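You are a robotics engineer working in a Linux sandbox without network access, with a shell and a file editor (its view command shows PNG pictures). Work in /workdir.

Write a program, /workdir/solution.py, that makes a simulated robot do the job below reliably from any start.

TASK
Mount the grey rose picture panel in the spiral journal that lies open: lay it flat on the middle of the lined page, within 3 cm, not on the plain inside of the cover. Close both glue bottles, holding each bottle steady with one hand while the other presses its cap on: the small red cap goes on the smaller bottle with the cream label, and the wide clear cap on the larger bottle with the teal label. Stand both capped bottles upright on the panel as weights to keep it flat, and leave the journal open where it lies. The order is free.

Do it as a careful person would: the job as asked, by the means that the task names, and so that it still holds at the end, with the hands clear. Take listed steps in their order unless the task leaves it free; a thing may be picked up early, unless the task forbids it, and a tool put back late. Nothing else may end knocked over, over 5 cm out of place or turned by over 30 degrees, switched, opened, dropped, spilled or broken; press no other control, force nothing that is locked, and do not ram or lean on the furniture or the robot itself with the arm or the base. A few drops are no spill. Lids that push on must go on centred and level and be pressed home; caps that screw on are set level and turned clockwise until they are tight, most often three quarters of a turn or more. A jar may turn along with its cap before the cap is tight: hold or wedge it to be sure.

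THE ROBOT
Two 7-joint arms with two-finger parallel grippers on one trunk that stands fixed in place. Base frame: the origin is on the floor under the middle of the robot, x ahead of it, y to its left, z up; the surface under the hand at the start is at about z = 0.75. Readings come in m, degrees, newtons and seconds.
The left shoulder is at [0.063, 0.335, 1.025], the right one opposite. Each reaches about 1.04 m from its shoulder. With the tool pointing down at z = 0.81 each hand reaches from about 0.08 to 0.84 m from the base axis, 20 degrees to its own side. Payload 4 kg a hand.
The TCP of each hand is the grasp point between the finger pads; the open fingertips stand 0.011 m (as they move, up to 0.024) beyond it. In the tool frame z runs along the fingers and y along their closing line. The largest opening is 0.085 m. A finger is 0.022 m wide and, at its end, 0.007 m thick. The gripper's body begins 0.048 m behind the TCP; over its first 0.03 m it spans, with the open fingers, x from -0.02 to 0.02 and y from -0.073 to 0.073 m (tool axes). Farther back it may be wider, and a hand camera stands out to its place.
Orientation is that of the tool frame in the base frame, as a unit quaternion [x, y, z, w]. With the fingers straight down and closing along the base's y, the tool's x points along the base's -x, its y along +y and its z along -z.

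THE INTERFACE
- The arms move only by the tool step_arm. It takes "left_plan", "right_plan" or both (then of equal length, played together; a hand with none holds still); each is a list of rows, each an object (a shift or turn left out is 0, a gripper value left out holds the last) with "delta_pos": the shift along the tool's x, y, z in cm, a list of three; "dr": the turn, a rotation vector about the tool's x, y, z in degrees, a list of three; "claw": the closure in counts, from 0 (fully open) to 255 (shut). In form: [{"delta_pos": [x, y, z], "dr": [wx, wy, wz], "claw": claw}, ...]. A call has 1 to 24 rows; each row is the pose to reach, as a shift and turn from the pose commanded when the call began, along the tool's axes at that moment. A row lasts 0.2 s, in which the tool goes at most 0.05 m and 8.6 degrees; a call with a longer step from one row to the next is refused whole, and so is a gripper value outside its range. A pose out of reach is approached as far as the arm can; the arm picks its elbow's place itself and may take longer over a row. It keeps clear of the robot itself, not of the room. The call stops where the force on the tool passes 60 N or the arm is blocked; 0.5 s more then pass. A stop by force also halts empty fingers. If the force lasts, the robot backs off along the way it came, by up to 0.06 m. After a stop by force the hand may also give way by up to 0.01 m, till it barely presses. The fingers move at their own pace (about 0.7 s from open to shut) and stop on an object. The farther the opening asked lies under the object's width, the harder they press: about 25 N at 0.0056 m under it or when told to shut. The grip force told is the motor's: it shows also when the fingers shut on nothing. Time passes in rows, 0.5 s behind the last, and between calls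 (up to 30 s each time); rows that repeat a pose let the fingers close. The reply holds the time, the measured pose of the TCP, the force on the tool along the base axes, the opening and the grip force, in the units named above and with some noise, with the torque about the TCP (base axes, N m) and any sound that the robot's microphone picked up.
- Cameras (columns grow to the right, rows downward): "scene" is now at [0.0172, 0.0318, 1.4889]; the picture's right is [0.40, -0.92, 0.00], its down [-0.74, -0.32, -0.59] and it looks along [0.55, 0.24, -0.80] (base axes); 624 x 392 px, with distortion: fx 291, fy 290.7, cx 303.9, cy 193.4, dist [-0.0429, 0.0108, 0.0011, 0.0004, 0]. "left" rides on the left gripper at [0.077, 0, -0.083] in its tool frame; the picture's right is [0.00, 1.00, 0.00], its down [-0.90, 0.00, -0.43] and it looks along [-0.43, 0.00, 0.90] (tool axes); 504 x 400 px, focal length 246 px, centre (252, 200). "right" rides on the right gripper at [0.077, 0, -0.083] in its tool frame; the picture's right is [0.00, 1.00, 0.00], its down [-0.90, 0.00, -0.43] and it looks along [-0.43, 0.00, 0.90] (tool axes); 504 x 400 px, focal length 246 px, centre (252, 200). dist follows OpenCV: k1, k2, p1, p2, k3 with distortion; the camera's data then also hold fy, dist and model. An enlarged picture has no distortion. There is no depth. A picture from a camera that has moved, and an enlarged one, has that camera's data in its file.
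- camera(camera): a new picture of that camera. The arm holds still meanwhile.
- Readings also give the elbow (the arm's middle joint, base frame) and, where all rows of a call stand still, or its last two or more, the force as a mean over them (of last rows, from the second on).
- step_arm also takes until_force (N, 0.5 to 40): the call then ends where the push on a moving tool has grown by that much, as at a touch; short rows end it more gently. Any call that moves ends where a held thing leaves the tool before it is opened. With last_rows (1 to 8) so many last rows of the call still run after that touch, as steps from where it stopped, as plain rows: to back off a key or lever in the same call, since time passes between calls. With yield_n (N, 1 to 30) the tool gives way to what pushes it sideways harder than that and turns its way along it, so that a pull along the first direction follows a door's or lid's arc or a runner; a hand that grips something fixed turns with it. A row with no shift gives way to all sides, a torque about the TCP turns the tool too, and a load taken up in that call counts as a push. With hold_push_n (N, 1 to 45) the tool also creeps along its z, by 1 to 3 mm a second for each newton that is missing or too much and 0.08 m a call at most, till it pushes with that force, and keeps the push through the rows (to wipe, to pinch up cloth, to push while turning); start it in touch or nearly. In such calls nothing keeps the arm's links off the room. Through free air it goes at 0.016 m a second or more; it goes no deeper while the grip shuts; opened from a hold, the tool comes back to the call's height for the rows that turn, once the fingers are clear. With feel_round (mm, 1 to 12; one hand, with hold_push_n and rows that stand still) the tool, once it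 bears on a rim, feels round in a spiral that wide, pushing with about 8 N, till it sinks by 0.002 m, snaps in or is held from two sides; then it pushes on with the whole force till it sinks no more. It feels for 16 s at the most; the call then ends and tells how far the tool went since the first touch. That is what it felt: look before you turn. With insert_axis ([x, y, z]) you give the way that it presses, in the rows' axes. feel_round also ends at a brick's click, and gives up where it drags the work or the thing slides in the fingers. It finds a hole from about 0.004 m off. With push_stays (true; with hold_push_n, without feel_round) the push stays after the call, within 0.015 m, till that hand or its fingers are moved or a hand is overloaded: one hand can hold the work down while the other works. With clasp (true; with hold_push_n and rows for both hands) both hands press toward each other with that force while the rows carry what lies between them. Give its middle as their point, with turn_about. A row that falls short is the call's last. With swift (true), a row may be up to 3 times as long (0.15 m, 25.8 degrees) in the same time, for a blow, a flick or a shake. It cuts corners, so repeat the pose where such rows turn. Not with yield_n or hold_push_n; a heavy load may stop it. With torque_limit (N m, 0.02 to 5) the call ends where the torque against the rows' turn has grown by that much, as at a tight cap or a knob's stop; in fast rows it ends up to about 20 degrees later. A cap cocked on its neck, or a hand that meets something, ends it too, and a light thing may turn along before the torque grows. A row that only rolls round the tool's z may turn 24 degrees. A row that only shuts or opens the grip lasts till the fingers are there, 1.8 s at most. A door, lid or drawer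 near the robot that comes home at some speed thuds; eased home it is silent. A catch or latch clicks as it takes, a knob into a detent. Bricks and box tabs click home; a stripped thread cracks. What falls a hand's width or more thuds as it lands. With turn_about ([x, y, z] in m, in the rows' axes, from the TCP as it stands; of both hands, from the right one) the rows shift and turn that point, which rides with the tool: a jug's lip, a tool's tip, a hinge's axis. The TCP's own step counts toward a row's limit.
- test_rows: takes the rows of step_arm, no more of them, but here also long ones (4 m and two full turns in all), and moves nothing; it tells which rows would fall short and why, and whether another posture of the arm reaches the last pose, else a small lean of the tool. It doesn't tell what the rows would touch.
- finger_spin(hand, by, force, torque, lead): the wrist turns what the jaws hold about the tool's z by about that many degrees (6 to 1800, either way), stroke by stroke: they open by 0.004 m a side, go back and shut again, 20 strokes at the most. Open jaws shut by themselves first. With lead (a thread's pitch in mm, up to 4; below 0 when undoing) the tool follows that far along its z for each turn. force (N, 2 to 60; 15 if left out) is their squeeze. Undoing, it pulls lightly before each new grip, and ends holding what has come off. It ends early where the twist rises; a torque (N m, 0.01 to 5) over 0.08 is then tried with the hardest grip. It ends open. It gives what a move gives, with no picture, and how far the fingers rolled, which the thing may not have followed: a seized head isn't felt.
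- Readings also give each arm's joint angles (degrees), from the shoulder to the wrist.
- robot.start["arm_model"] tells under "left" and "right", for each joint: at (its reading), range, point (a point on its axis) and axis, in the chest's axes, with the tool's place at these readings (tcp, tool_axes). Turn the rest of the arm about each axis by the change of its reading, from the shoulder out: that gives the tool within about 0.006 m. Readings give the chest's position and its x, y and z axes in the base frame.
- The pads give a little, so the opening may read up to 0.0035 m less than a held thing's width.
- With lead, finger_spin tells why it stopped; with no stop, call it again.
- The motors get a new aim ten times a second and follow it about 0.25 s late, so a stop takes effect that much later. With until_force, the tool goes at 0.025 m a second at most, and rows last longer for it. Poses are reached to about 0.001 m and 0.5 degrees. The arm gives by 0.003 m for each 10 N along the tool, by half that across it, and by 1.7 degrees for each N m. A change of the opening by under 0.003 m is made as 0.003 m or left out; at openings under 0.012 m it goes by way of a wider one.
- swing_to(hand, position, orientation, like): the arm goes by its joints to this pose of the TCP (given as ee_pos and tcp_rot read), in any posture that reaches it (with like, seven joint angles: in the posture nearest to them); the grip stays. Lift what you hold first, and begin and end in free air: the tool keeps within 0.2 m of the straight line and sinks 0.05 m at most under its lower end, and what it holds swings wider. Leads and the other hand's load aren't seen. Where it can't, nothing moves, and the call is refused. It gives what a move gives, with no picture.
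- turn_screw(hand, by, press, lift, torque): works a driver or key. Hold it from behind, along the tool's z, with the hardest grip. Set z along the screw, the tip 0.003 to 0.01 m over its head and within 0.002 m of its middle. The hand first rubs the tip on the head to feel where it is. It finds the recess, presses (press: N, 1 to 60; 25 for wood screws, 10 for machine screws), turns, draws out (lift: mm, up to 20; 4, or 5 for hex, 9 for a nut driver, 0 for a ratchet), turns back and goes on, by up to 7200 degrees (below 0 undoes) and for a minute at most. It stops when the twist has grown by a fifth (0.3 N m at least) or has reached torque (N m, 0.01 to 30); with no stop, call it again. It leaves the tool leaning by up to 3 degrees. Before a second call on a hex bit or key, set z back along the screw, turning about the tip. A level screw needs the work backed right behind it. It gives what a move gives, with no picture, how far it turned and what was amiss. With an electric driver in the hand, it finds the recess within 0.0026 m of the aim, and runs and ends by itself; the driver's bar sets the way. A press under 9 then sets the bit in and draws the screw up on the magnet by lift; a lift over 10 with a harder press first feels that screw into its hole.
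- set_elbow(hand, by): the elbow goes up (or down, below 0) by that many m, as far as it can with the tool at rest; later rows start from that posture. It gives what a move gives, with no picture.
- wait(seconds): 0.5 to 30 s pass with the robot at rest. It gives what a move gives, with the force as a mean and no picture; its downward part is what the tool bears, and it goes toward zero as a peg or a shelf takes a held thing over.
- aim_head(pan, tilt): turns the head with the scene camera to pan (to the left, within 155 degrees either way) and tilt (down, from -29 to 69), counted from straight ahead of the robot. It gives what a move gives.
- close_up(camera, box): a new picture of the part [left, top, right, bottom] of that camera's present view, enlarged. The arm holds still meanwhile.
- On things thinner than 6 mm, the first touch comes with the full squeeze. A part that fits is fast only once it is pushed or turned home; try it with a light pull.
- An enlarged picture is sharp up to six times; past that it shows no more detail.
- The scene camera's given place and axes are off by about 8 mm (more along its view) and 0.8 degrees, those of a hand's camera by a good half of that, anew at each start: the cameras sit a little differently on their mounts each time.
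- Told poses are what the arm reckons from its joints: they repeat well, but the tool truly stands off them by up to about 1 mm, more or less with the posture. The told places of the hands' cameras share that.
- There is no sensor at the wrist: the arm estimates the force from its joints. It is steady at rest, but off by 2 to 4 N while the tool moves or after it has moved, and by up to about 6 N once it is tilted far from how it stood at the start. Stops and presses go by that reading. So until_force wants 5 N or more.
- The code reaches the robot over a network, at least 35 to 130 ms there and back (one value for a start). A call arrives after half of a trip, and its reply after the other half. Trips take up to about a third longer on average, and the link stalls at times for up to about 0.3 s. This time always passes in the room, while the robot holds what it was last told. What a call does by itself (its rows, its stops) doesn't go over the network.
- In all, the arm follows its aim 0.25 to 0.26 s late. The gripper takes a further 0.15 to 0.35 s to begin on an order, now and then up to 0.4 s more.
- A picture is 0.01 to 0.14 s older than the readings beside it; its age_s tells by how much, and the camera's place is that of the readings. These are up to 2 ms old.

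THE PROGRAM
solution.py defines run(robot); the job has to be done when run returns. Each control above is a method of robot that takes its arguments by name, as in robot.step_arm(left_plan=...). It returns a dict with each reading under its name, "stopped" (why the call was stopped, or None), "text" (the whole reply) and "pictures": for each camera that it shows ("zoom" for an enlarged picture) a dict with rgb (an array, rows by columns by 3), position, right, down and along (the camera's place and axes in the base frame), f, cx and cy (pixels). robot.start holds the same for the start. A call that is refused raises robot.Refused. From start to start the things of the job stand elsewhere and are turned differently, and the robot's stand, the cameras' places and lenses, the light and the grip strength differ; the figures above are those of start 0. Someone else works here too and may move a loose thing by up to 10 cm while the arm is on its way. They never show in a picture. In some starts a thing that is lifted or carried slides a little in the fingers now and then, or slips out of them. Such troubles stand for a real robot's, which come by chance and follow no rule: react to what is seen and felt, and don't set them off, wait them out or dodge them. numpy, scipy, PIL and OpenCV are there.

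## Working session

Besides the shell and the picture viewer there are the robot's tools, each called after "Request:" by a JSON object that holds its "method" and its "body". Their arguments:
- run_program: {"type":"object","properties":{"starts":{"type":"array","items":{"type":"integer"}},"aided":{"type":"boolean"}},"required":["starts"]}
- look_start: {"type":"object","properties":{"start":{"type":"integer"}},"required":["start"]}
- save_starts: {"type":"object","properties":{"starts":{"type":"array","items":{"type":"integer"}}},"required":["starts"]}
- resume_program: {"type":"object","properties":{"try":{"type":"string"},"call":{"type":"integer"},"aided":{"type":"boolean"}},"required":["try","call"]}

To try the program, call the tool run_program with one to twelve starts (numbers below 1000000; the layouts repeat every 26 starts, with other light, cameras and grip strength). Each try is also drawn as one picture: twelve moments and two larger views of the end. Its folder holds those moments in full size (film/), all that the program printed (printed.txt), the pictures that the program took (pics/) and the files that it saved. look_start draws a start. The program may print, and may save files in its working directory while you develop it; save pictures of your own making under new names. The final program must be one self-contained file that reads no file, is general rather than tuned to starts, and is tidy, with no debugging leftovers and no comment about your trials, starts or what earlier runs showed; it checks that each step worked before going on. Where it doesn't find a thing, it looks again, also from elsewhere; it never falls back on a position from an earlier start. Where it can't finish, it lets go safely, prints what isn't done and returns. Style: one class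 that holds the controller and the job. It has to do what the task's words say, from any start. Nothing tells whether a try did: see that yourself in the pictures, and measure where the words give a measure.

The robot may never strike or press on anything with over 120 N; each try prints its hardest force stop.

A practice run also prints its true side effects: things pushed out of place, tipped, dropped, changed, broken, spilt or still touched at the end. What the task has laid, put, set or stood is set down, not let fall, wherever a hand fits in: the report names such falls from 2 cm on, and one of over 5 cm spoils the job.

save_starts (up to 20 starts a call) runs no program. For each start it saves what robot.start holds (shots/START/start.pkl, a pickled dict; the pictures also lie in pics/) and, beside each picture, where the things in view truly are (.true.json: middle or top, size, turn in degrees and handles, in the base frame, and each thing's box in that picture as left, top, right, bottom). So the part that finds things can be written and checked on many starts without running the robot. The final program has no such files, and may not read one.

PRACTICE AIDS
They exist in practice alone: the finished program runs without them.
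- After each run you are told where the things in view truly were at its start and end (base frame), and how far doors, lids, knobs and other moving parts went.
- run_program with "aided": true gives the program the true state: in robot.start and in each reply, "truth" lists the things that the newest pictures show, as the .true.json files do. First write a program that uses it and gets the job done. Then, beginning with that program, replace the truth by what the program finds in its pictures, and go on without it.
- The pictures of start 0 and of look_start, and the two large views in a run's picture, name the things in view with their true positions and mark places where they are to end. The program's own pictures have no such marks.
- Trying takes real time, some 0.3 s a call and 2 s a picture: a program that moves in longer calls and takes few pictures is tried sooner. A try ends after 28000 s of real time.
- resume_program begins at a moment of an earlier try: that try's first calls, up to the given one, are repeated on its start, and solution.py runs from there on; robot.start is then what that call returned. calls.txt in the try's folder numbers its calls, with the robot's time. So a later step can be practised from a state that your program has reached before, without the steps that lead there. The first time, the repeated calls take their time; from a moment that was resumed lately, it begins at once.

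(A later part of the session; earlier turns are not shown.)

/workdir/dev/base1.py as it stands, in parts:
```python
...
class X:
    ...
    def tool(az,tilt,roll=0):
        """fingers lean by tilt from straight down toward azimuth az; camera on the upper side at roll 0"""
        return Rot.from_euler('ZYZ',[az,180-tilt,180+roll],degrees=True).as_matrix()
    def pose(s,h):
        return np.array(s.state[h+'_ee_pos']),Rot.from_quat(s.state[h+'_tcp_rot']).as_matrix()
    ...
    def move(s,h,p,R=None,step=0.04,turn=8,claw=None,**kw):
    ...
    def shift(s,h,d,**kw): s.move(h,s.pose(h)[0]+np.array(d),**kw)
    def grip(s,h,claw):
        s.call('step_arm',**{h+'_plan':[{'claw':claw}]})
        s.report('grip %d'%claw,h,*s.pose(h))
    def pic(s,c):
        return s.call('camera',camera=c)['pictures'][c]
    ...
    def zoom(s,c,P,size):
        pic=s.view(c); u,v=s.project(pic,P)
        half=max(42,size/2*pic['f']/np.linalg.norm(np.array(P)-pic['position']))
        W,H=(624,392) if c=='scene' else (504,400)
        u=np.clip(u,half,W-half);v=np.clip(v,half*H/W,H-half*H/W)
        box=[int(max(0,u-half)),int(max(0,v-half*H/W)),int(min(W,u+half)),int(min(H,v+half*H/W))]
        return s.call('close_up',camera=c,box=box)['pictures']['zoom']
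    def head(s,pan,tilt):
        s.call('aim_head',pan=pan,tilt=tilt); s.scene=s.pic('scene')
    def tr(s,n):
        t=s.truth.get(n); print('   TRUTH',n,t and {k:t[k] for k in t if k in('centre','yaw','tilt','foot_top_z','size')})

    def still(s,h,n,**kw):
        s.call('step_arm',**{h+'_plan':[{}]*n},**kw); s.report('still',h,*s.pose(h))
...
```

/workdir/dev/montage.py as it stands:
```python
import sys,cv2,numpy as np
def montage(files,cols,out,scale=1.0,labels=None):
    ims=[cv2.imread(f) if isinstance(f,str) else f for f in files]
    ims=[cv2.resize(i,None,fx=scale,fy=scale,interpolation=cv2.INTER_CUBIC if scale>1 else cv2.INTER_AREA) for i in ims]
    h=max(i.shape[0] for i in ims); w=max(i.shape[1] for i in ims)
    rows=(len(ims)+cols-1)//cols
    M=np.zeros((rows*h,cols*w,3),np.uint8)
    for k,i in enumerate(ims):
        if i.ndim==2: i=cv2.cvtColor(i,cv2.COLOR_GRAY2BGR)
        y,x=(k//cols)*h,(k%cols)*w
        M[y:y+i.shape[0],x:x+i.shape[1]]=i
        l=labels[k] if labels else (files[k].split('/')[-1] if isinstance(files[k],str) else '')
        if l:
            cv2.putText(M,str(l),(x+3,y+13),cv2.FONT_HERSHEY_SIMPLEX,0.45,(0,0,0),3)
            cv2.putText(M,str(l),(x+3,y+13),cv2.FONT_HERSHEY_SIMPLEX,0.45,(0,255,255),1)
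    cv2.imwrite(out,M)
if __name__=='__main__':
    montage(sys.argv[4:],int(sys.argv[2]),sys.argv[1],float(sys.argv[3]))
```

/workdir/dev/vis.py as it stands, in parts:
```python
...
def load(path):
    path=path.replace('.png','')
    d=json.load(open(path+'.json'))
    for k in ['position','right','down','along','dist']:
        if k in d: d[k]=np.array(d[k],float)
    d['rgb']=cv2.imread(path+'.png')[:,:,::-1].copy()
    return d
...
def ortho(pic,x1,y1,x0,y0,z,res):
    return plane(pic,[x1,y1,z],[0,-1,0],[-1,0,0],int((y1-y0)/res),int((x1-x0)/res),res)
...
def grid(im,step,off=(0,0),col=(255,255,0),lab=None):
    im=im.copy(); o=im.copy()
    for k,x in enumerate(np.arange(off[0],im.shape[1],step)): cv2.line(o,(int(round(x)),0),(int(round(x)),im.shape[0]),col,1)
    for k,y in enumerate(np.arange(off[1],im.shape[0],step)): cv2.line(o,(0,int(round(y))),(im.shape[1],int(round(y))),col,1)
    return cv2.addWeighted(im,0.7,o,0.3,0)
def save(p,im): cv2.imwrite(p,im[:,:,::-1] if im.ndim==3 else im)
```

Request:
{"method": "resume_program", "body": {"try": "004_start0", "call": 8, "aided": true}}

```text
start 0: the program ran to its end; ended at 54 s after 15 calls; force stops 0; side effects: none; picture: runs/005_start0/film.png
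truly, at the start (base frame, m): rose picture panel middle [0.479, -0.063, 0.751], turned -90.0 degrees; first chipboard page of the brown journal middle [0.41, 0.302, 0.765], turned to -0.0 degrees (shut 0.0, open 180.0); paper glue bottle middle [0.842, 0.072, 0.806], turned -89.0 degrees; tacky glue bottle middle [0.653, 0.118, 0.815], turned -111.0 degrees; second chipboard page of the brown journal middle [0.411, 0.302, 0.762], turned to -0.0 degrees (shut 0.0, open 180.0); third chipboard page of the brown journal middle [0.411, 0.302, 0.76], turned to -0.0 degrees (shut 0.0, open 180.0); fourth chipboard page of the brown journal middle [0.41, 0.302, 0.758], turned to -0.0 degrees (shut 0.0, open 180.0); fifth chipboard page of the brown journal middle [0.411, 0.302, 0.756], turned to -0.0 degrees (shut 0.0, open 180.0); sixth chipboard page of the brown journal middle [0.411, 0.302, 0.753], turned to -0.0 degrees (shut 0.0, open 180.0); brown spiral journal middle [0.412, 0.31, 0.761], turned -102.0 degrees; brown journal cover middle [0.442, 0.451, 0.751], turned to 180.0 degrees (shut 0.0, open 180.0); ivory paper rosebud middle [0.706, 0.324, 0.757], turned -12.0 degrees; clear glue cap middle [0.52, 0.15, 0.767], turned -90.0 degrees; small pale pink paper rose middle [0.716, 0.299, 0.759], turned 89.0 degrees; small pale pink paper rose middle [0.728, 0.328, 0.759], turned -120.0 degrees; bone folder middle [0.595, -0.083, 0.752], turned 82.0 degrees
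truly, at the end (base frame, m): rose picture panel middle [0.424, -0.336, 0.751], turned -90.0 degrees; first chipboard page of the brown journal middle [0.41, 0.302, 0.765], turned to -0.0 degrees (shut 0.0, open 180.0); paper glue bottle middle [0.842, 0.072, 0.806], turned -89.0 degrees; tacky glue bottle middle [0.653, 0.118, 0.815], turned -111.0 degrees; pencil middle [0.575, -0.27, 0.754], turned -87.0 degrees; brown journal cover middle [0.442, 0.451, 0.751], turned to 180.0 degrees (shut 0.0, open 180.0); second chipboard page of the brown journal middle [0.411, 0.302, 0.762], turned to -0.0 degrees (shut 0.0, open 180.0); third chipboard page of the brown journal middle [0.411, 0.302, 0.76], turned to -0.0 degrees (shut 0.0, open 180.0); fourth chipboard page of the brown journal middle [0.41, 0.302, 0.758], turned to -0.0 degrees (shut 0.0, open 180.0); fifth chipboard page of the brown journal middle [0.411, 0.302, 0.756], turned to -0.0 degrees (shut 0.0, open 180.0); brown spiral journal middle [0.412, 0.31, 0.761], turned -102.0 degrees; bone folder middle [0.595, -0.083, 0.752], turned 82.0 degrees; ivory paper rosebud middle [0.706, 0.324, 0.757], turned -12.0 degrees; card sheet middle [0.709, 0.561, 0.752], its own corners [[0.567, 0.668, 0.752], [0.572, 0.448, 0.752], [0.852, 0.454, 0.752], [0.847, 0.674, 0.752]], 100% lying open; small pale pink paper rose middle [0.728, 0.328, 0.759], turned -120.0 degrees; small pale pink paper rose middle [0.716, 0.299, 0.759], turned 89.0 degrees
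truly, parts that move: first chipboard page of the brown journal turns from 0 (shut) to 180 (open) degrees: -0 at the start, -0 to -0 on the way, -0 at the end; second chipboard page of the brown journal turns from 0 (shut) to 180 (open) degrees: -0 at the start, -0 to -0 on the way, -0 at the end; third chipboard page of the brown journal turns from 0 (shut) to 180 (open) degrees: -0 at the start, -0 to -0 on the way, -0 at the end; fourth chipboard page of the brown journal turns from 0 (shut) to 180 (open) degrees: -0 at the start, -0 to -0 on the way, -0 at the end; fifth chipboard page of the brown journal turns from 0 (shut) to 180 (open) degrees: -0 at the start, -0 to -0 on the way, -0 at the end; sixth chipboard page of the brown journal turns from 0 (shut) to 180 (open) degrees: -0 at the start, -0 to -0 on the way, -0 at the end; brown journal cover turns from 0 (shut) to 180 (open) degrees: 180 at the start, 180 to 180 on the way, 180 at the end
, 'right_gripper_force', 'right_joint angles', 'right_elbow', 'chest position', 'chest axes', 'head pan, tilt', 'truth', 'pictures', 'arm_model'])
still right [ 0.4794 -0.0479  0.7723] err [0. 0. 0.] 0.0  F [-1.4, -1.9, 6.6] gap 0.0484 1.0 q [  38   45    7   94   -8   41 -117] t 31.2
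still right [ 0.4795 -0.0479  0.7723] err [0. 0. 0.] 0.0  F [-1.2, -0.8, 7.6] gap 0.0484 0.8 q [  38   45    7   94   -8   41 -117] t 32.6
move right [ 0.4406 -0.086   0.7721] err [ 1.1  1.9 -0.2] 0.64  F [1.8, 2.3, 6.0] gap 0.0488 0.4 q [  37   41    7  106   -8   33 -115] t 34.1
   TRUTH rose picture panel {'centre': [0.458, -0.091, 0.751], 'size': [0.106, 0.14, 0.001], 'yaw': -91.0, 'tilt': 0, 'foot_top_z': [0.75, 0.751]}
still right [ 0.4409 -0.0866  0.7714] err [0. 0. 0.] 0.0  F [-0.2, 1.9, 11.6] gap 0.0508 2.6 q [  37   41    7  106   -8   34 -115] t 36.3
move right [ 0.4111 -0.1356  0.7716] err [0.2 1.  0.2] 0.36  F [0.7, 2.5, 11.0] gap 0.0496 1.7 q [  33   37    6  116   -8   27 -111] t 38.4
   TRUTH rose picture panel {'centre': [0.44, -0.133, 0.751], 'size': [0.106, 0.14, 0.001], 'yaw': -91.0, 'tilt': 0, 'foot_top_z': [0.75, 0.751]}
still right [ 0.4107 -0.1364  0.7729] err [0. 0. 0.] 0.0  F [0.1, 0.0, 12.5] gap 0.0428 1.5 q [  33   37    7  115   -8   28 -111] t 40.3
move right [ 0.3807 -0.186   0.7727] err [-0.   0.4 -0.2] 0.64  F [2.4, 2.3, 11.5] gap 0.0448 0.0 q [  28   34    5  125   -8   21 -106] t 44.5
   TRUTH rose picture panel {'centre': [0.42, -0.178, 0.751], 'size': [0.106, 0.14, 0.001], 'yaw': -90.0, 'tilt': 0, 'foot_top_z': [0.75, 0.751]}
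still right [ 0.3802 -0.1864  0.7731] err [0. 0. 0.] 0.0  F [-1.0, -0.4, 17.1] gap 0.0416 0.1 q [  28   34    6  125   -8   21 -106] t 46.7
move right [ 0.3805 -0.2453  0.7706] err [ 0.3  1.1 -2.5] 0.41  F [0.4, 2.3, 16.9] gap 0.048 4.9 q [ 18  33   4 129  -7  18 -97] t 49.3
   TRUTH rose picture panel {'centre': [0.422, -0.232, 0.751], 'size': [0.106, 0.14, 0.001], 'yaw': -90.0, 'tilt': 0, 'foot_top_z': [0.75, 0.751]}
move right [ 0.3784 -0.3613  0.7661] err [-2.1 -3.  -4.5] 0.69  F [-0.1, 1.0, 12.2] gap 0.0576 6.5 q [ -4  33   2 130  -3  16 -81] t 53.0
   >> step_arm stopped in row 3 (right hand): the held thing left the tool; the commanded pose is now the measured one
move right [ 0.3784 -0.3619  0.8537] err [  0.   -0.6 -32.4] 0.47  F [0.3, -1.0, -0.3] gap 0.0444 0.1 q [ -2  19   4 126  -2  35 -82] t 54.0
ABORT stopped in row 3 (right hand): the held thing left the tool; the commanded pose is now the measured one
```

```bash
cd /workdir; cat dev/base1.py > solution.py; cat >> solution.py <<'E'
def job(x):
    P='rose picture panel'; h='right'
    def where():
        x.pic(h); t=x.truth[P]; return np.array(t['centre']),t['yaw']
    def test(name,R,off,d,F,claw=255,step=0.012):
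        c,y0=where()
        p=c+np.array(off)-0.024*R[:,2]
        x.move(h,p+[0,0,0.015],R,claw=claw)
        x.shift(h,[0,0,-0.03],until_force=5,step=0.005)
        k={'hold_push_n':F}
        x.still(h,3,**k)
        p0=x.pose(h)[0]
        x.shift(h,d,step=step,**k)
        p1=x.pose(h)[0]
        try: x.shift(h,[0,0,0.025])
        except Abort: pass
        c1,y1=where()
        print('RESULT',name,'hand',np.round(1000*(p1-p0)),'panel',np.round(1000*(c1-c)),'yaw',y1-y0)
    R=x.tool(0,0,90)
    test('closed along tool x',R,[0,0,0],[0,-0.08,0],6)
    test('closed along tool y',R,[0,0,0],[-0.08,0,0],6)
    test('closed tilt30 pull',x.tool(90,30,180),[0,0,0.004],[0,-0.08,0],6) if False else None
    Rt=Rot.from_euler('x',25,degrees=True).as_matrix()@R
    test('closed tilted about tool y',Rt,[0,0,0.004],[0,0.08,0],6)
    test('edge push along tool y',R,[0.082,0,0],[-0.06,0,0],5)
    test('edge push along tool x',R,[0,0.072,0],[0,-0.09,0],5)
    test('edge push along tool x open',R,[0,0.072,0],[0,-0.07,0],5,claw=60)
E
```

```text
(no output)
```

Request:
{"method": "resume_program", "body": {"try": "004_start0", "call": 6, "aided": true}}

```text
start 0: the program ran to its end; ended at 69 s after 42 calls; force stops 0; side effects: none; picture: runs/006_start0/film.png
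truly, at the start (base frame, m): rose picture panel middle [0.479, -0.063, 0.751], turned -90.0 degrees; first chipboard page of the brown journal middle [0.41, 0.302, 0.765], turned to -0.0 degrees (shut 0.0, open 180.0); paper glue bottle middle [0.842, 0.072, 0.806], turned -89.0 degrees; tacky glue bottle middle [0.653, 0.118, 0.815], turned -111.0 degrees; second chipboard page of the brown journal middle [0.411, 0.302, 0.762], turned to -0.0 degrees (shut 0.0, open 180.0); third chipboard page of the brown journal middle [0.411, 0.302, 0.76], turned to -0.0 degrees (shut 0.0, open 180.0); fourth chipboard page of the brown journal middle [0.41, 0.302, 0.758], turned to -0.0 degrees (shut 0.0, open 180.0); fifth chipboard page of the brown journal middle [0.411, 0.302, 0.756], turned to -0.0 degrees (shut 0.0, open 180.0); sixth chipboard page of the brown journal middle [0.411, 0.302, 0.753], turned to -0.0 degrees (shut 0.0, open 180.0); brown spiral journal middle [0.412, 0.31, 0.761], turned -102.0 degrees; brown journal cover middle [0.442, 0.451, 0.751], turned to 180.0 degrees (shut 0.0, open 180.0); ivory paper rosebud middle [0.706, 0.324, 0.757], turned -12.0 degrees; clear glue cap middle [0.52, 0.15, 0.767], turned -90.0 degrees; small pale pink paper rose middle [0.716, 0.299, 0.759], turned 89.0 degrees; small pale pink paper rose middle [0.728, 0.328, 0.759], turned -120.0 degrees; bone folder middle [0.595, -0.083, 0.752], turned 82.0 degrees
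truly, at the end (base frame, m): rose picture panel middle [0.391, -0.252, 0.751], turned -90.0 degrees; first chipboard page of the brown journal middle [0.41, 0.302, 0.765], turned to -0.0 degrees (shut 0.0, open 180.0); paper glue bottle middle [0.842, 0.072, 0.806], turned -89.0 degrees; tacky glue bottle middle [0.653, 0.118, 0.815], turned -111.0 degrees; pencil middle [0.575, -0.27, 0.754], turned -87.0 degrees; bone folder middle [0.595, -0.083, 0.752], turned 82.0 degrees; brown journal cover middle [0.442, 0.451, 0.751], turned to 180.0 degrees (shut 0.0, open 180.0); eraser middle [0.7, -0.085, 0.756], turned -70.0 degrees; second chipboard page of the brown journal middle [0.411, 0.302, 0.762], turned to -0.0 degrees (shut 0.0, open 180.0); third chipboard page of the brown journal middle [0.411, 0.302, 0.76], turned to -0.0 degrees (shut 0.0, open 180.0); fourth chipboard page of the brown journal middle [0.41, 0.302, 0.758], turned to -0.0 degrees (shut 0.0, open 180.0); fifth chipboard page of the brown journal middle [0.411, 0.302, 0.756], turned to -0.0 degrees (shut 0.0, open 180.0); brown spiral journal middle [0.412, 0.31, 0.761], turned -102.0 degrees; clear glue cap middle [0.52, 0.15, 0.767], turned -90.0 degrees; ivory paper rosebud middle [0.706, 0.324, 0.757], turned -12.0 degrees; card sheet middle [0.709, 0.561, 0.752], its own corners [[0.567, 0.668, 0.752], [0.572, 0.448, 0.752], [0.852, 0.454, 0.752], [0.847, 0.674, 0.752]], 100% lying open
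truly, parts that move: first chipboard page of the brown journal turns from 0 (shut) to 180 (open) degrees: -0 at the start, -0 to -0 on the way, -0 at the end; second chipboard page of the brown journal turns from 0 (shut) to 180 (open) degrees: -0 at the start, -0 to -0 on the way, -0 at the end; third chipboard page of the brown journal turns from 0 (shut) to 180 (open) degrees: -0 at the start, -0 to -0 on the way, -0 at the end; fourth chipboard page of the brown journal turns from 0 (shut) to 180 (open) degrees: -0 at the start, -0 to -0 on the way, -0 at the end; fifth chipboard page of the brown journal turns from 0 (shut) to 180 (open) degrees: -0 at the start, -0 to -0 on the way, -0 at the end; sixth chipboard page of the brown journal turns from 0 (shut) to 180 (open) degrees: -0 at the start, -0 to -0 on the way, -0 at the end; brown journal cover turns from 0 (shut) to 180 (open) degrees: 180 at the start, 180 to 180 on the way, 180 at the end
0.0 20.2 q [  32   45   10   94  -11   42 -107] t 50.5
still right [ 0.5119 -0.1059  0.7739] err [0. 0. 0.] 0.0  F [-1.4, -1.1, 4.6] gap 0.0 20.3 q [  32   45   10   94  -11   42 -107] t 51.7
move right [ 0.4549 -0.1058  0.7749] err [3.  0.1 1. ] 0.51  F [4.6, 0.3, 7.4] gap 0.0 15.0 q [  36   41   10  105  -12   34 -109] t 53.4
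move right [ 0.4514 -0.1063  0.7966] err [-3.5 -0.5 -3.3] 0.44  F [0.4, -1.0, -0.1] gap 0.0 20.4 q [  37   38   11  105  -11   38 -109] t 54.2
RESULT edge push along tool y hand [-57.   0.   1.] panel [-38.   1.   0.] yaw 0.0
move right [ 0.3923 -0.0328  0.7895] err [ 0.3  0.2 -0.5] 0.18  F [0.6, -0.7, 1.0] gap 0.0 20.3 q [  50   39   12  106  -13   37 -120] t 55.4
   >> step_arm stopped in row 6 (right hand): the force on the tool changed by as much as was asked; the commanded pose now lies on the row's line, as far along as the tool got
move right [ 0.3927 -0.0322  0.7739] err [ 0.4  0.6 14.4] 0.11  F [-0.6, -1.0, 2.2] gap 0.0 20.1 q [  49   41   12  106  -14   34 -119] t 57.1
still right [ 0.3928 -0.032   0.7739] err [0. 0. 0.] 0.0  F [-1.3, -1.6, 5.9] gap 0.0 19.9 q [  49   41   12  106  -14   34 -119] t 58.3
move right [ 0.393  -0.1229  0.7739] err [ 0.2 -0.9  0. ] 0.11  F [0.3, 1.5, 3.2] gap 0.0 15.7 q [  39   36   10  117  -13   28 -109] t 60.4
move right [ 0.3923 -0.1229  0.7975] err [-0.7  0.  -1.4] 0.11  F [0.6, -1.6, -0.1] gap 0.0 20.2 q [  40   33   12  116  -12   32 -110] t 61.2
RESULT edge push along tool x hand [  0. -91.   0.] panel [ -1. -84.   0.] yaw -1.0
move right [ 0.3915 -0.1171  0.7901] err [ 0.5 -0.1  0.1] 0.42  F [0.4, -2.1, 0.8] gap 0.0656 0.0 q [  41   35   12  116  -12   31 -111] t 62.6
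   >> step_arm stopped in row 7 (right hand): the force on the tool changed by as much as was asked; the commanded pose now lies on the row's line, as far along as the tool got
move right [ 0.3915 -0.1172  0.7676] err [ 0.  -0.1  7.5] 0.0  F [-0.3, -0.8, 2.5] gap 0.0656 0.1 q [  40   38   11  116  -14   27 -110] t 64.6
still right [ 0.392  -0.1167  0.7674] err [0. 0. 0.] 0.0  F [-0.6, -2.2, 5.9] gap 0.066 1.0 q [  40   38   11  116  -14   27 -110] t 65.7
move right [ 0.3927 -0.1866  0.768 ] err [0.7 0.1 0.6] 0.0  F [1.0, -0.8, 1.3] gap 0.0633 0.1 q [  30   35    9  123  -13   23 -101] t 68.1
move right [ 0.3911 -0.1866  0.7911] err [-1.6  0.  -1.9] 0.11  F [-0.2, -0.8, -0.6] gap 0.0656 0.0 q [  32   32   11  122  -12   27 -102] t 68.9
RESULT edge push along tool x open hand [  1. -70.   1.] panel [  0. -63.   0.] yaw 0.0
```

```bash
cd /workdir; D=$(ls -d runs/* | tail -1); echo $D; grep -v '>>' $D/printed.txt | cut -c1-140
```

```text
runs/006_start0
move right [ 0.4784 -0.0625  0.7911] err [-0.6  0.5  1.1] 0.16  F [-0.2, -0.5, 0.2] gap 0.0 19.7 q [  37   43    7   96   -7   42 -116] t 28
move right [ 0.4784 -0.0634  0.7752] err [ 0.  -0.9 14.1] 0.0  F [-0.5, -0.4, 1.7] gap 0.0 15.2 q [  37   44    7   96   -8   40 -116] t 30.
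still right [ 0.4786 -0.0633  0.7751] err [0. 0. 0.] 0.0  F [-1.6, -1.1, 6.6] gap 0.0 15.2 q [  37   44    7   96   -8   40 -116] t 31.2
move right [ 0.4792 -0.1419  0.775 ] err [ 0.6  1.4 -0.1] 0.26  F [0.2, 2.0, 4.5] gap 0.0 15.3 q [  28   41    6  104   -8   36 -107] t 33.1
move right [ 0.4787 -0.1435  0.7974] err [-0.5 -1.6 -2.6] 0.23  F [-0.3, -1.0, -0.7] gap 0.0 20.3 q [  29   39    7  103   -7   39 -107] t 3
RESULT closed along tool x hand [  1. -79.  -0.] panel [  2. -54.   0.] yaw 0.0
move right [ 0.4813 -0.1167  0.7891] err [ 0.3  0.3 -0.9] 0.36  F [0.0, -0.3, -0.7] gap 0.0 20.4 q [  32   41    8  100   -8   40 -110] t 34
move right [ 0.481  -0.116   0.7751] err [-0.3  0.7 16. ] 0.24  F [-1.0, -0.2, 1.6] gap 0.0 15.6 q [  32   42    7  101   -8   38 -109] t 36
still right [ 0.4811 -0.1159  0.775 ] err [0. 0. 0.] 0.0  F [-2.0, 0.3, 6.5] gap 0.0 15.3 q [  31   42    7  101   -8   37 -109] t 37.5
move right [ 0.4029 -0.1155  0.7752] err [1.8 0.4 0.2] 0.33  F [3.2, -0.2, 4.9] gap 0.0 15.5 q [  37   37    8  115  -10   29 -113] t 39.5
move right [ 0.4013 -0.1163  0.7975] err [-1.6 -0.8 -2.7] 0.16  F [0.0, -1.4, 0.0] gap 0.0 20.2 q [  38   34    9  114   -9   32 -113] t 40.
RESULT closed along tool y hand [-78.   0.   0.] panel [-52.   2.   0.] yaw 1.0
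move right [ 0.4289 -0.1247  0.7919] err [-0.1  0.4  0.1] 0.28  F [-0.6, 0.1, 0.6] gap 0.0 19.9 q [ -6  40 -24 119 -28  20 -76] t 41.7
move right [ 0.4289 -0.1253  0.7777] err [ 0.  -0.6 15.8] 0.16  F [0.0, -0.5, 1.5] gap 0.0 15.3 q [ -6  42 -24 119 -28  18 -75] t 43.2
still right [ 0.4292 -0.1242  0.7776] err [0. 0. 0.] 0.0  F [0.4, -1.6, 4.9] gap 0.0 15.0 q [ -6  42 -24 120 -28  18 -75] t 44.4
move right [ 0.4289 -0.0468  0.7816] err [-0.3 -2.6  4. ] 0.11  F [-0.1, -1.9, 1.4] gap 0.0 19.6 q [  7  42 -21 115 -31  17 -83] t 46.3
move right [ 0.4289 -0.047   0.8067] err [ 0.  -0.2  0.1] 0.11  F [-1.2, 0.3, -0.2] gap 0.0 19.9 q [  8  38 -20 115 -31  21 -85] t 47.2
RESULT closed tilted about tool y hand [-0. 77.  4.] panel [1. 9. 0.] yaw 0.0
move right [ 0.5125 -0.1061  0.7904] err [ 0.5 -0.1  0.4] 0.11  F [-1.5, -1.4, 1.0] gap 0.0 19.9 q [  33   44   10   94  -11   44 -107] t 48
move right [ 0.5119 -0.106   0.7739] err [-0.6  0.1 13.5] 0.2  F [-0.3, -0.7, 1.0] gap 0.0 20.2 q [  32   45   10   94  -11   42 -107] t 50.
still right [ 0.5119 -0.1059  0.7739] err [0. 0. 0.] 0.0  F [-1.4, -1.1, 4.6] gap 0.0 20.3 q [  32   45   10   94  -11   42 -107] t 51.7
move right [ 0.4549 -0.1058  0.7749] err [3.  0.1 1. ] 0.51  F [4.6, 0.3, 7.4] gap 0.0 15.0 q [  36   41   10  105  -12   34 -109] t 53.4
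move right [ 0.4514 -0.1063  0.7966] err [-3.5 -0.5 -3.3] 0.44  F [0.4, -1.0, -0.1] gap 0.0 20.4 q [  37   38   11  105  -11   38 -109] t 54
RESULT edge push along tool y hand [-57.   0.   1.] panel [-38.   1.   0.] yaw 0.0
move right [ 0.3923 -0.0328  0.7895] err [ 0.3  0.2 -0.5] 0.18  F [0.6, -0.7, 1.0] gap 0.0 20.3 q [  50   39   12  106  -13   37 -120] t 55.
move right [ 0.3927 -0.0322  0.7739] err [ 0.4  0.6 14.4] 0.11  F [-0.6, -1.0, 2.2] gap 0.0 20.1 q [  49   41   12  106  -14   34 -119] t 57
still right [ 0.3928 -0.032   0.7739] err [0. 0. 0.] 0.0  F [-1.3, -1.6, 5.9] gap 0.0 19.9 q [  49   41   12  106  -14   34 -119] t 58.3
move right [ 0.393  -0.1229  0.7739] err [ 0.2 -0.9  0. ] 0.11  F [0.3, 1.5, 3.2] gap 0.0 15.7 q [  39   36   10  117  -13   28 -109] t 60.4
move right [ 0.3923 -0.1229  0.7975] err [-0.7  0.  -1.4] 0.11  F [0.6, -1.6, -0.1] gap 0.0 20.2 q [  40   33   12  116  -12   32 -110] t 61
RESULT edge push along tool x hand [  0. -91.   0.] panel [ -1. -84.   0.] yaw -1.0
move right [ 0.3915 -0.1171  0.7901] err [ 0.5 -0.1  0.1] 0.42  F [0.4, -2.1, 0.8] gap 0.0656 0.0 q [  41   35   12  116  -12   31 -111] t 6
move right [ 0.3915 -0.1172  0.7676] err [ 0.  -0.1  7.5] 0.0  F [-0.3, -0.8, 2.5] gap 0.0656 0.1 q [  40   38   11  116  -14   27 -110] t 6
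still right [ 0.392  -0.1167  0.7674] err [0. 0. 0.] 0.0  F [-0.6, -2.2, 5.9] gap 0.066 1.0 q [  40   38   11  116  -14   27 -110] t 65.7
move right [ 0.3927 -0.1866  0.768 ] err [0.7 0.1 0.6] 0.0  F [1.0, -0.8, 1.3] gap 0.0633 0.1 q [  30   35    9  123  -13   23 -101] t 68.1
move right [ 0.3911 -0.1866  0.7911] err [-1.6  0.  -1.9] 0.11  F [-0.2, -0.8, -0.6] gap 0.0656 0.0 q [  32   32   11  122  -12   27 -102] t
RESULT edge push along tool x open hand [  1. -70.   1.] panel [  0. -63.   0.] yaw 0.0
```

```bash
cd /workdir; cat > dev/m2.py <<'E'
import sys; sys.path.insert(0,'dev')
from vis import *
a=load('runs/004_start0/pics/017_right'); b=load('runs/004_start0/pics/022_zoom')
r=0.0005
save('v/a.png',np.hstack([grid(ortho(p,0.6,-0.2,0.2,-0.45,0.75,r),0.05/r) for p in (a,b)]))
E
python3 dev/m2.py; tail -3 runs/006_start0/calls.txt
```

```text
46 68.1 s step_arm
47 68.9 s step_arm
48 68.9 s camera
```

View /workdir/v/a.png

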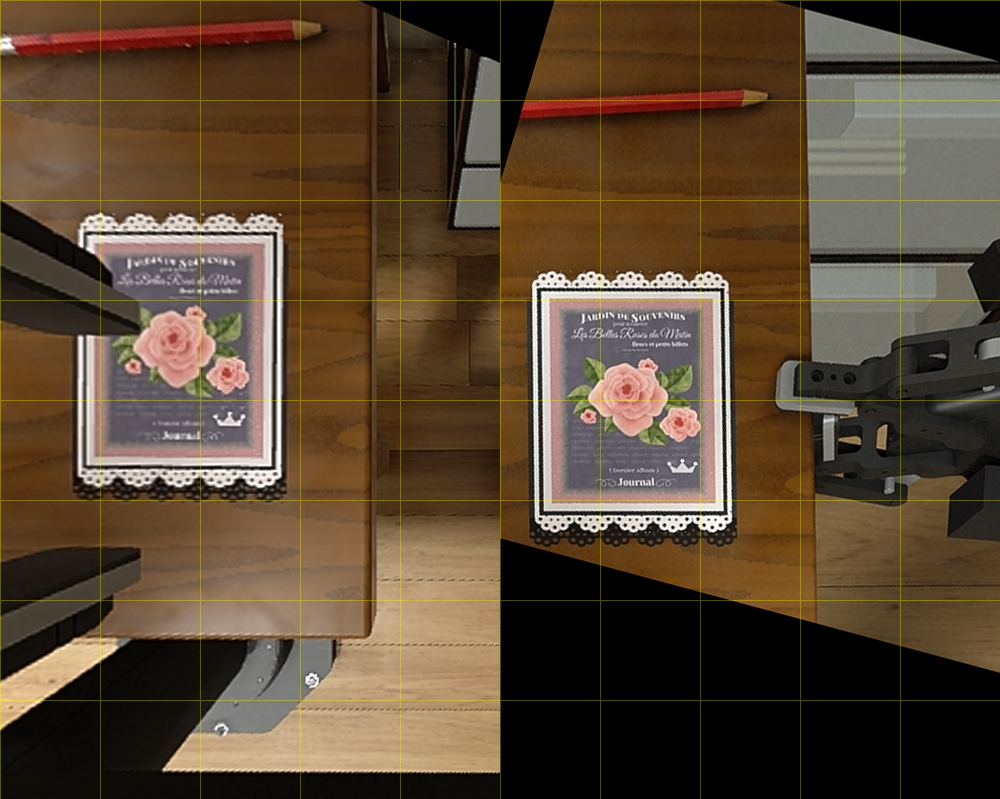

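```bash
cd /workdir; cat dev/base1.py > solution.py; cat >> solution.py <<'E'
def job(x):
    P='rose picture panel'; h='right'
    x.head(-30,60)
    x.shift(h,[0,0,-0.03],until_force=5,step=0.005)
    x.still(h,2,hold_push_n=8)
    x.move(h,[0.391,-0.362+0.064,x.pose(h)[0][2]],step=0.015,hold_push_n=8)
    x.shift(h,[0,0.005,0.02]); x.shift(h,[0,0,0.1]);x.pic(h);x.tr(P)
    c=np.array(x.truth[P]['centre'])
    R=x.tool(88,90,90)
    x.move(h,[c[0],c[1]-0.14,0.86],x.tool(88,45,90),claw=170,turn=8.5)
    x.move(h,[c[0],c[1]-0.11,0.7505],R)
    x.move(h,[c[0],c[1]-0.053+0.02-0.024,0.7505],step=0.01)
    x.pic(h);x.zoom('scene',x.pose(h)[0],0.2)
    x.grip(h,255)
    x.pic(h);x.tr(P)
    x.shift(h,[0,0,0.05],step=0.01)
    x.pic(h);x.tr(P)
    Rp=x.tool(78,55,90)
    x.move(h,[0.38,-0.25,0.87],Rp,step=0.03,turn=6)
    x.head(25,58);x.tr(P)
    n=np.array([0.208,0.978,0]); far=np.array([0.41,0.302,0.7665])+0.053*n
    tcp=far-0.11*Rp[:,2]
    x.move(h,tcp+[0,0,0.03],Rp,step=0.03,turn=4)
    x.move(h,tcp+[0,0,0.002],Rp,step=0.01,turn=4)
    x.zoom('scene',far,0.4);x.pic(h);x.tr(P)
    x.grip(h,205)
    x.pic(h);x.tr(P)
    tip=np.array([0.41,0.302,0.7665])-0.04*n+[0,0,0.003]
    down=-Rp[:,1]*np.sign(Rp[2,1])
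    x.move(h,tip-0.024*Rp[:,2]-down*(0.009+0.007),step=0.005)
    x.zoom('scene',far,0.4);x.pic(h);x.tr(P)
    x.shift(h,-0.03*n,step=0.004)
    x.pic(h);x.tr(P)
    x.shift(h,-0.05*n+[0,0,0.1])
    x.zoom('scene',far,0.4);x.tr(P)
E
```

```text
(no output)
```

Request:
{"method": "resume_program", "body": {"try": "006_start0", "call": 48, "aided": true}}

```text
start 0: the program ran to its end; ended at 105 s after 33 calls; force stops 0; side effects: none; picture: runs/007_start0/film.png
truly, at the start (base frame, m): rose picture panel middle [0.479, -0.063, 0.751], turned -90.0 degrees; first chipboard page of the brown journal middle [0.41, 0.302, 0.765], turned to -0.0 degrees (shut 0.0, open 180.0); paper glue bottle middle [0.842, 0.072, 0.806], turned -89.0 degrees; tacky glue bottle middle [0.653, 0.118, 0.815], turned -111.0 degrees; second chipboard page of the brown journal middle [0.411, 0.302, 0.762], turned to -0.0 degrees (shut 0.0, open 180.0); third chipboard page of the brown journal middle [0.411, 0.302, 0.76], turned to -0.0 degrees (shut 0.0, open 180.0); fourth chipboard page of the brown journal middle [0.41, 0.302, 0.758], turned to -0.0 degrees (shut 0.0, open 180.0); fifth chipboard page of the brown journal middle [0.411, 0.302, 0.756], turned to -0.0 degrees (shut 0.0, open 180.0); sixth chipboard page of the brown journal middle [0.411, 0.302, 0.753], turned to -0.0 degrees (shut 0.0, open 180.0); brown spiral journal middle [0.412, 0.31, 0.761], turned -102.0 degrees; brown journal cover middle [0.442, 0.451, 0.751], turned to 180.0 degrees (shut 0.0, open 180.0); ivory paper rosebud middle [0.706, 0.324, 0.757], turned -12.0 degrees; clear glue cap middle [0.52, 0.15, 0.767], turned -90.0 degrees; small pale pink paper rose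 middle [0.716, 0.299, 0.759], turned 89.0 degrees; small pale pink paper rose middle [0.728, 0.328, 0.759], turned -120.0 degrees; bone folder middle [0.595, -0.083, 0.752], turned 82.0 degrees
truly, at the end (base frame, m): rose picture panel middle [0.409, 0.306, 0.766], turned -100.0 degrees; first chipboard page of the brown journal middle [0.41, 0.302, 0.765], turned to -0.0 degrees (shut 0.0, open 180.0); paper glue bottle middle [0.842, 0.072, 0.806], turned -89.0 degrees; tacky glue bottle middle [0.653, 0.118, 0.815], turned -111.0 degrees; second chipboard page of the brown journal middle [0.411, 0.302, 0.762], turned to -0.0 degrees (shut 0.0, open 180.0); third chipboard page of the brown journal middle [0.411, 0.302, 0.76], turned to -0.0 degrees (shut 0.0, open 180.0); fourth chipboard page of the brown journal middle [0.41, 0.302, 0.758], turned to -0.0 degrees (shut 0.0, open 180.0); fifth chipboard page of the brown journal middle [0.411, 0.302, 0.756], turned to -0.0 degrees (shut 0.0, open 180.0); clear glue cap middle [0.52, 0.15, 0.767], turned -90.0 degrees; sixth chipboard page of the brown journal middle [0.411, 0.302, 0.753], turned to -0.0 degrees (shut 0.0, open 180.0); brown spiral journal middle [0.412, 0.31, 0.761], turned -102.0 degrees; brown journal cover middle [0.442, 0.451, 0.751], turned to 180.0 degrees (shut 0.0, open 180.0); gold stud middle [0.651, 0.221, 0.754], turned -90.0 degrees; ivory paper rosebud middle [0.706, 0.324, 0.757], turned -12.0 degrees; card sheet middle [0.709, 0.561, 0.752], its own corners [[0.567, 0.668, 0.752], [0.572, 0.448, 0.752], [0.852, 0.454, 0.752], [0.847, 0.674, 0.752]], 100% lying open; small pale pink paper rose middle [0.716, 0.299, 0.759], turned 89.0 degrees
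truly, parts that move: first chipboard page of the brown journal turns from 0 (shut) to 180 (open) degrees: -0 at the start, -0 to -0 on the way, -0 at the end; second chipboard page of the brown journal turns from 0 (shut) to 180 (open) degrees: -0 at the start, -0 to -0 on the way, -0 at the end; third chipboard page of the brown journal turns from 0 (shut) to 180 (open) degrees: -0 at the start, -0 to -0 on the way, -0 at the end; fourth chipboard page of the brown journal turns from 0 (shut) to 180 (open) degrees: -0 at the start, -0 to -0 on the way, -0 at the end; fifth chipboard page of the brown journal turns from 0 (shut) to 180 (open) degrees: -0 at the start, -0 to -0 on the way, -0 at the end; sixth chipboard page of the brown journal turns from 0 (shut) to 180 (open) degrees: -0 at the start, -0 to -0 on the way, -0 at the end; brown journal cover turns from 0 (shut) to 180 (open) degrees: 180 at the start, 180 to 180 on the way, 180 at the end
[-0.2  0.  -0.1] 0.23  F [-1.3, -1.2, 1.2] gap 0.0281 0.1 q [-76  98 -44  76  -6  88  46] t 85.5
grip 255 right [ 0.3888 -0.4199  0.7506] err [0. 0. 0.] 0.0  F [-1.3, -1.2, 2.0] gap 0.0012 18.3 q [-76  98 -44  76  -6  88  46] t 87.0
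   TRUTH rose picture panel {'centre': [0.389, -0.363, 0.751], 'size': [0.106, 0.14, 0.001], 'yaw': -90.0, 'tilt': 0, 'foot_top_z': [0.75, 0.752]}
move right [ 0.3892 -0.4198  0.8003] err [ 0.4  0.1 -0.3] 0.34  F [-1.2, -1.3, 0.2] gap 0.0012 18.0 q [-77  92 -46  81  -9  86  44] t 88.8
   TRUTH rose picture panel {'centre': [0.389, -0.363, 0.8], 'size': [0.106, 0.14, 0.001], 'yaw': -90.0, 'tilt': 0, 'foot_top_z': [0.799, 0.801]}
move right [ 0.3791 -0.2498  0.87  ] err [-0.9  0.2  0. ] 0.29  F [-0.8, -2.3, 0.9] gap 0.0012 17.9 q [-71  56 -58 130 -20  27  31] t 90.8
   TRUTH rose picture panel {'centre': [0.388, -0.204, 0.838], 'size': [0.106, 0.14, 0.001], 'yaw': -99.0, 'tilt': 35, 'foot_top_z': [0.806, 0.87]}
move right [0.402  0.2663 0.8601] err [-0.3  0.6  0.5] 0.16  F [-0.5, -2.3, 1.2] gap 0.0012 17.7 q [ 12  73 -70 104 -43 -30  14] t 96.8
move right [0.4017 0.2651 0.8311] err [-0.6 -0.6 -0.5] 0.19  F [-0.6, -2.2, 1.9] gap 0.0012 18.0 q [ 12  77 -69 104 -38 -32  13] t 97.9
   TRUTH rose picture panel {'centre': [0.41, 0.311, 0.798], 'size': [0.106, 0.14, 0.001], 'yaw': -99.0, 'tilt': 35, 'foot_top_z': [0.766, 0.831]}
grip 205 right [0.4018 0.265  0.8312] err [0. 0. 0.] 0.0  F [-0.4, -2.1, 1.9] gap 0.0168 0.1 q [ 12  77 -69 104 -38 -32  13] t 99.2
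   TRUTH rose picture panel {'centre': [0.409, 0.309, 0.794], 'size': [0.106, 0.14, 0.001], 'yaw': -100.0, 'tilt': 32, 'foot_top_z': [0.766, 0.822]}
move right [0.4004 0.2529 0.797 ] err [0.9 0.3 0.6] 0.16  F [0.0, -0.8, 1.7] gap 0.0168 0.1 q [ 10  83 -70 106 -32 -35  12] t 101.4
   TRUTH rose picture panel {'centre': [0.409, 0.307, 0.776], 'size': [0.106, 0.14, 0.001], 'yaw': -100.0, 'tilt': 10, 'foot_top_z': [0.766, 0.786]}
move right [0.3936 0.2231 0.7973] err [-0.6 -0.5  0.3] 0.16  F [0.3, -0.7, 2.1] gap 0.0168 0.0 q [  7  83 -70 111 -30 -36  11] t 103.7
   TRUTH rose picture panel {'centre': [0.409, 0.306, 0.766], 'size': [0.106, 0.14, 0.001], 'yaw': -100.0, 'tilt': 0, 'foot_top_z': [0.766, 0.767]}
move right [0.3827 0.1745 0.8969] err [-0.5  0.3 -0.4] 0.26  F [-0.3, -0.2, 0.5] gap 0.0168 0.2 q [  0  67 -75 119 -43 -33  11] t 104.9
   TRUTH rose picture panel {'centre': [0.409, 0.306, 0.766], 'size': [0.106, 0.14, 0.001], 'yaw': -100.0, 'tilt': 0, 'foot_top_z': [0.766, 0.767]}
```

```bash
cd /workdir; D=$(ls -d runs/* | tail -1); echo $D; cat $D/printed.txt | cut -c1-170; python3 dev/montage.py v/a.png 5 0.75 $(ls $D/pics/*.png | grep -v 000_ )
```

```text
runs/007_start0
   >> step_arm stopped in row 7 (right hand): the force on the tool changed by as much as was asked; the commanded pose now lies on the row's line, as far along as the to
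move right [ 0.3921 -0.1865  0.7675] err [ 0.7 -0.1  6.5] 0.0  F [0.2, -1.2, 0.3] gap 0.0656 0.1 q [  31   35   10  123  -14   23 -100] t 72.2
still right [ 0.393  -0.1862  0.7683] err [0. 0. 0.] 0.0  F [-0.6, -2.2, 7.8] gap 0.062 0.0 q [  30   35   10  123  -14   23 -100] t 73.7
move right [ 0.3906 -0.2979  0.769 ] err [-0.4  0.1  0.7] 0.47  F [-0.7, 1.6, 9.9] gap 0.0592 2.7 q [ 10  33   6 128 -11  19 -84] t 76.8
move right [ 0.3902 -0.2935  0.7847] err [-0.4 -0.6 -4.3] 0.3  F [0.0, -1.0, -1.3] gap 0.0648 0.1 q [ 12  31   8 128 -11  22 -85] t 77.5
move right [ 0.3901 -0.2931  0.8851] err [-0.1  0.4  0.4] 0.28  F [0.0, -1.4, -1.0] gap 0.0648 0.0 q [ 17  17  14 122  -6  42 -90] t 78.7
   TRUTH rose picture panel {'centre': [0.389, -0.363, 0.751], 'size': [0.106, 0.14, 0.001], 'yaw': -90.0, 'tilt': 0, 'foot_top_z': [0.75, 0.751]}
move right [ 0.3879 -0.5025  0.8603] err [-1.1  0.5  0.3] 0.58  F [0.0, -0.8, 1.0] gap 0.0281 0.1 q [-77  56 -47  93   2  71  33] t 82.0
move right [ 0.3888 -0.4735  0.7508] err [-0.2 -0.5  0.3] 0.23  F [-0.4, -0.6, 1.0] gap 0.0281 0.1 q [-76  98 -44  65  -6  98  46] t 83.8
move right [ 0.3888 -0.42    0.7504] err [-0.2  0.  -0.1] 0.23  F [-1.3, -1.2, 1.2] gap 0.0281 0.1 q [-76  98 -44  76  -6  88  46] t 85.5
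grip 255 right [ 0.3888 -0.4199  0.7506] err [0. 0. 0.] 0.0  F [-1.3, -1.2, 2.0] gap 0.0012 18.3 q [-76  98 -44  76  -6  88  46] t 87.0
   TRUTH rose picture panel {'centre': [0.389, -0.363, 0.751], 'size': [0.106, 0.14, 0.001], 'yaw': -90.0, 'tilt': 0, 'foot_top_z': [0.75, 0.752]}
move right [ 0.3892 -0.4198  0.8003] err [ 0.4  0.1 -0.3] 0.34  F [-1.2, -1.3, 0.2] gap 0.0012 18.0 q [-77  92 -46  81  -9  86  44] t 88.8
   TRUTH rose picture panel {'centre': [0.389, -0.363, 0.8], 'size': [0.106, 0.14, 0.001], 'yaw': -90.0, 'tilt': 0, 'foot_top_z': [0.799, 0.801]}
move right [ 0.3791 -0.2498  0.87  ] err [-0.9  0.2  0. ] 0.29  F [-0.8, -2.3, 0.9] gap 0.0012 17.9 q [-71  56 -58 130 -20  27  31] t 90.8
   TRUTH rose picture panel {'centre': [0.388, -0.204, 0.838], 'size': [0.106, 0.14, 0.001], 'yaw': -99.0, 'tilt': 35, 'foot_top_z': [0.806, 0.87]}
move right [0.402  0.2663 0.8601] err [-0.3  0.6  0.5] 0.16  F [-0.5, -2.3, 1.2] gap 0.0012 17.7 q [ 12  73 -70 104 -43 -30  14] t 96.8
move right [0.4017 0.2651 0.8311] err [-0.6 -0.6 -0.5] 0.19  F [-0.6, -2.2, 1.9] gap 0.0012 18.0 q [ 12  77 -69 104 -38 -32  13] t 97.9
   TRUTH rose picture panel {'centre': [0.41, 0.311, 0.798], 'size': [0.106, 0.14, 0.001], 'yaw': -99.0, 'tilt': 35, 'foot_top_z': [0.766, 0.831]}
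grip 205 right [0.4018 0.265  0.8312] err [0. 0. 0.] 0.0  F [-0.4, -2.1, 1.9] gap 0.0168 0.1 q [ 12  77 -69 104 -38 -32  13] t 99.2
   TRUTH rose picture panel {'centre': [0.409, 0.309, 0.794], 'size': [0.106, 0.14, 0.001], 'yaw': -100.0, 'tilt': 32, 'foot_top_z': [0.766, 0.822]}
move right [0.4004 0.2529 0.797 ] err [0.9 0.3 0.6] 0.16  F [0.0, -0.8, 1.7] gap 0.0168 0.1 q [ 10  83 -70 106 -32 -35  12] t 101.4
   TRUTH rose picture panel {'centre': [0.409, 0.307, 0.776], 'size': [0.106, 0.14, 0.001], 'yaw': -100.0, 'tilt': 10, 'foot_top_z': [0.766, 0.786]}
move right [0.3936 0.2231 0.7973] err [-0.6 -0.5  0.3] 0.16  F [0.3, -0.7, 2.1] gap 0.0168 0.0 q [  7  83 -70 111 -30 -36  11] t 103.7
   TRUTH rose picture panel {'centre': [0.409, 0.306, 0.766], 'size': [0.106, 0.14, 0.001], 'yaw': -100.0, 'tilt': 0, 'foot_top_z': [0.766, 0.767]}
move right [0.3827 0.1745 0.8969] err [-0.5  0.3 -0.4] 0.26  F [-0.3, -0.2, 0.5] gap 0.0168 0.2 q [  0  67 -75 119 -43 -33  11] t 104.9
   TRUTH rose picture panel {'centre': [0.409, 0.306, 0.766], 'size': [0.106, 0.14, 0.001], 'yaw': -100.0, 'tilt': 0, 'foot_top_z': [0.766, 0.767]}
```

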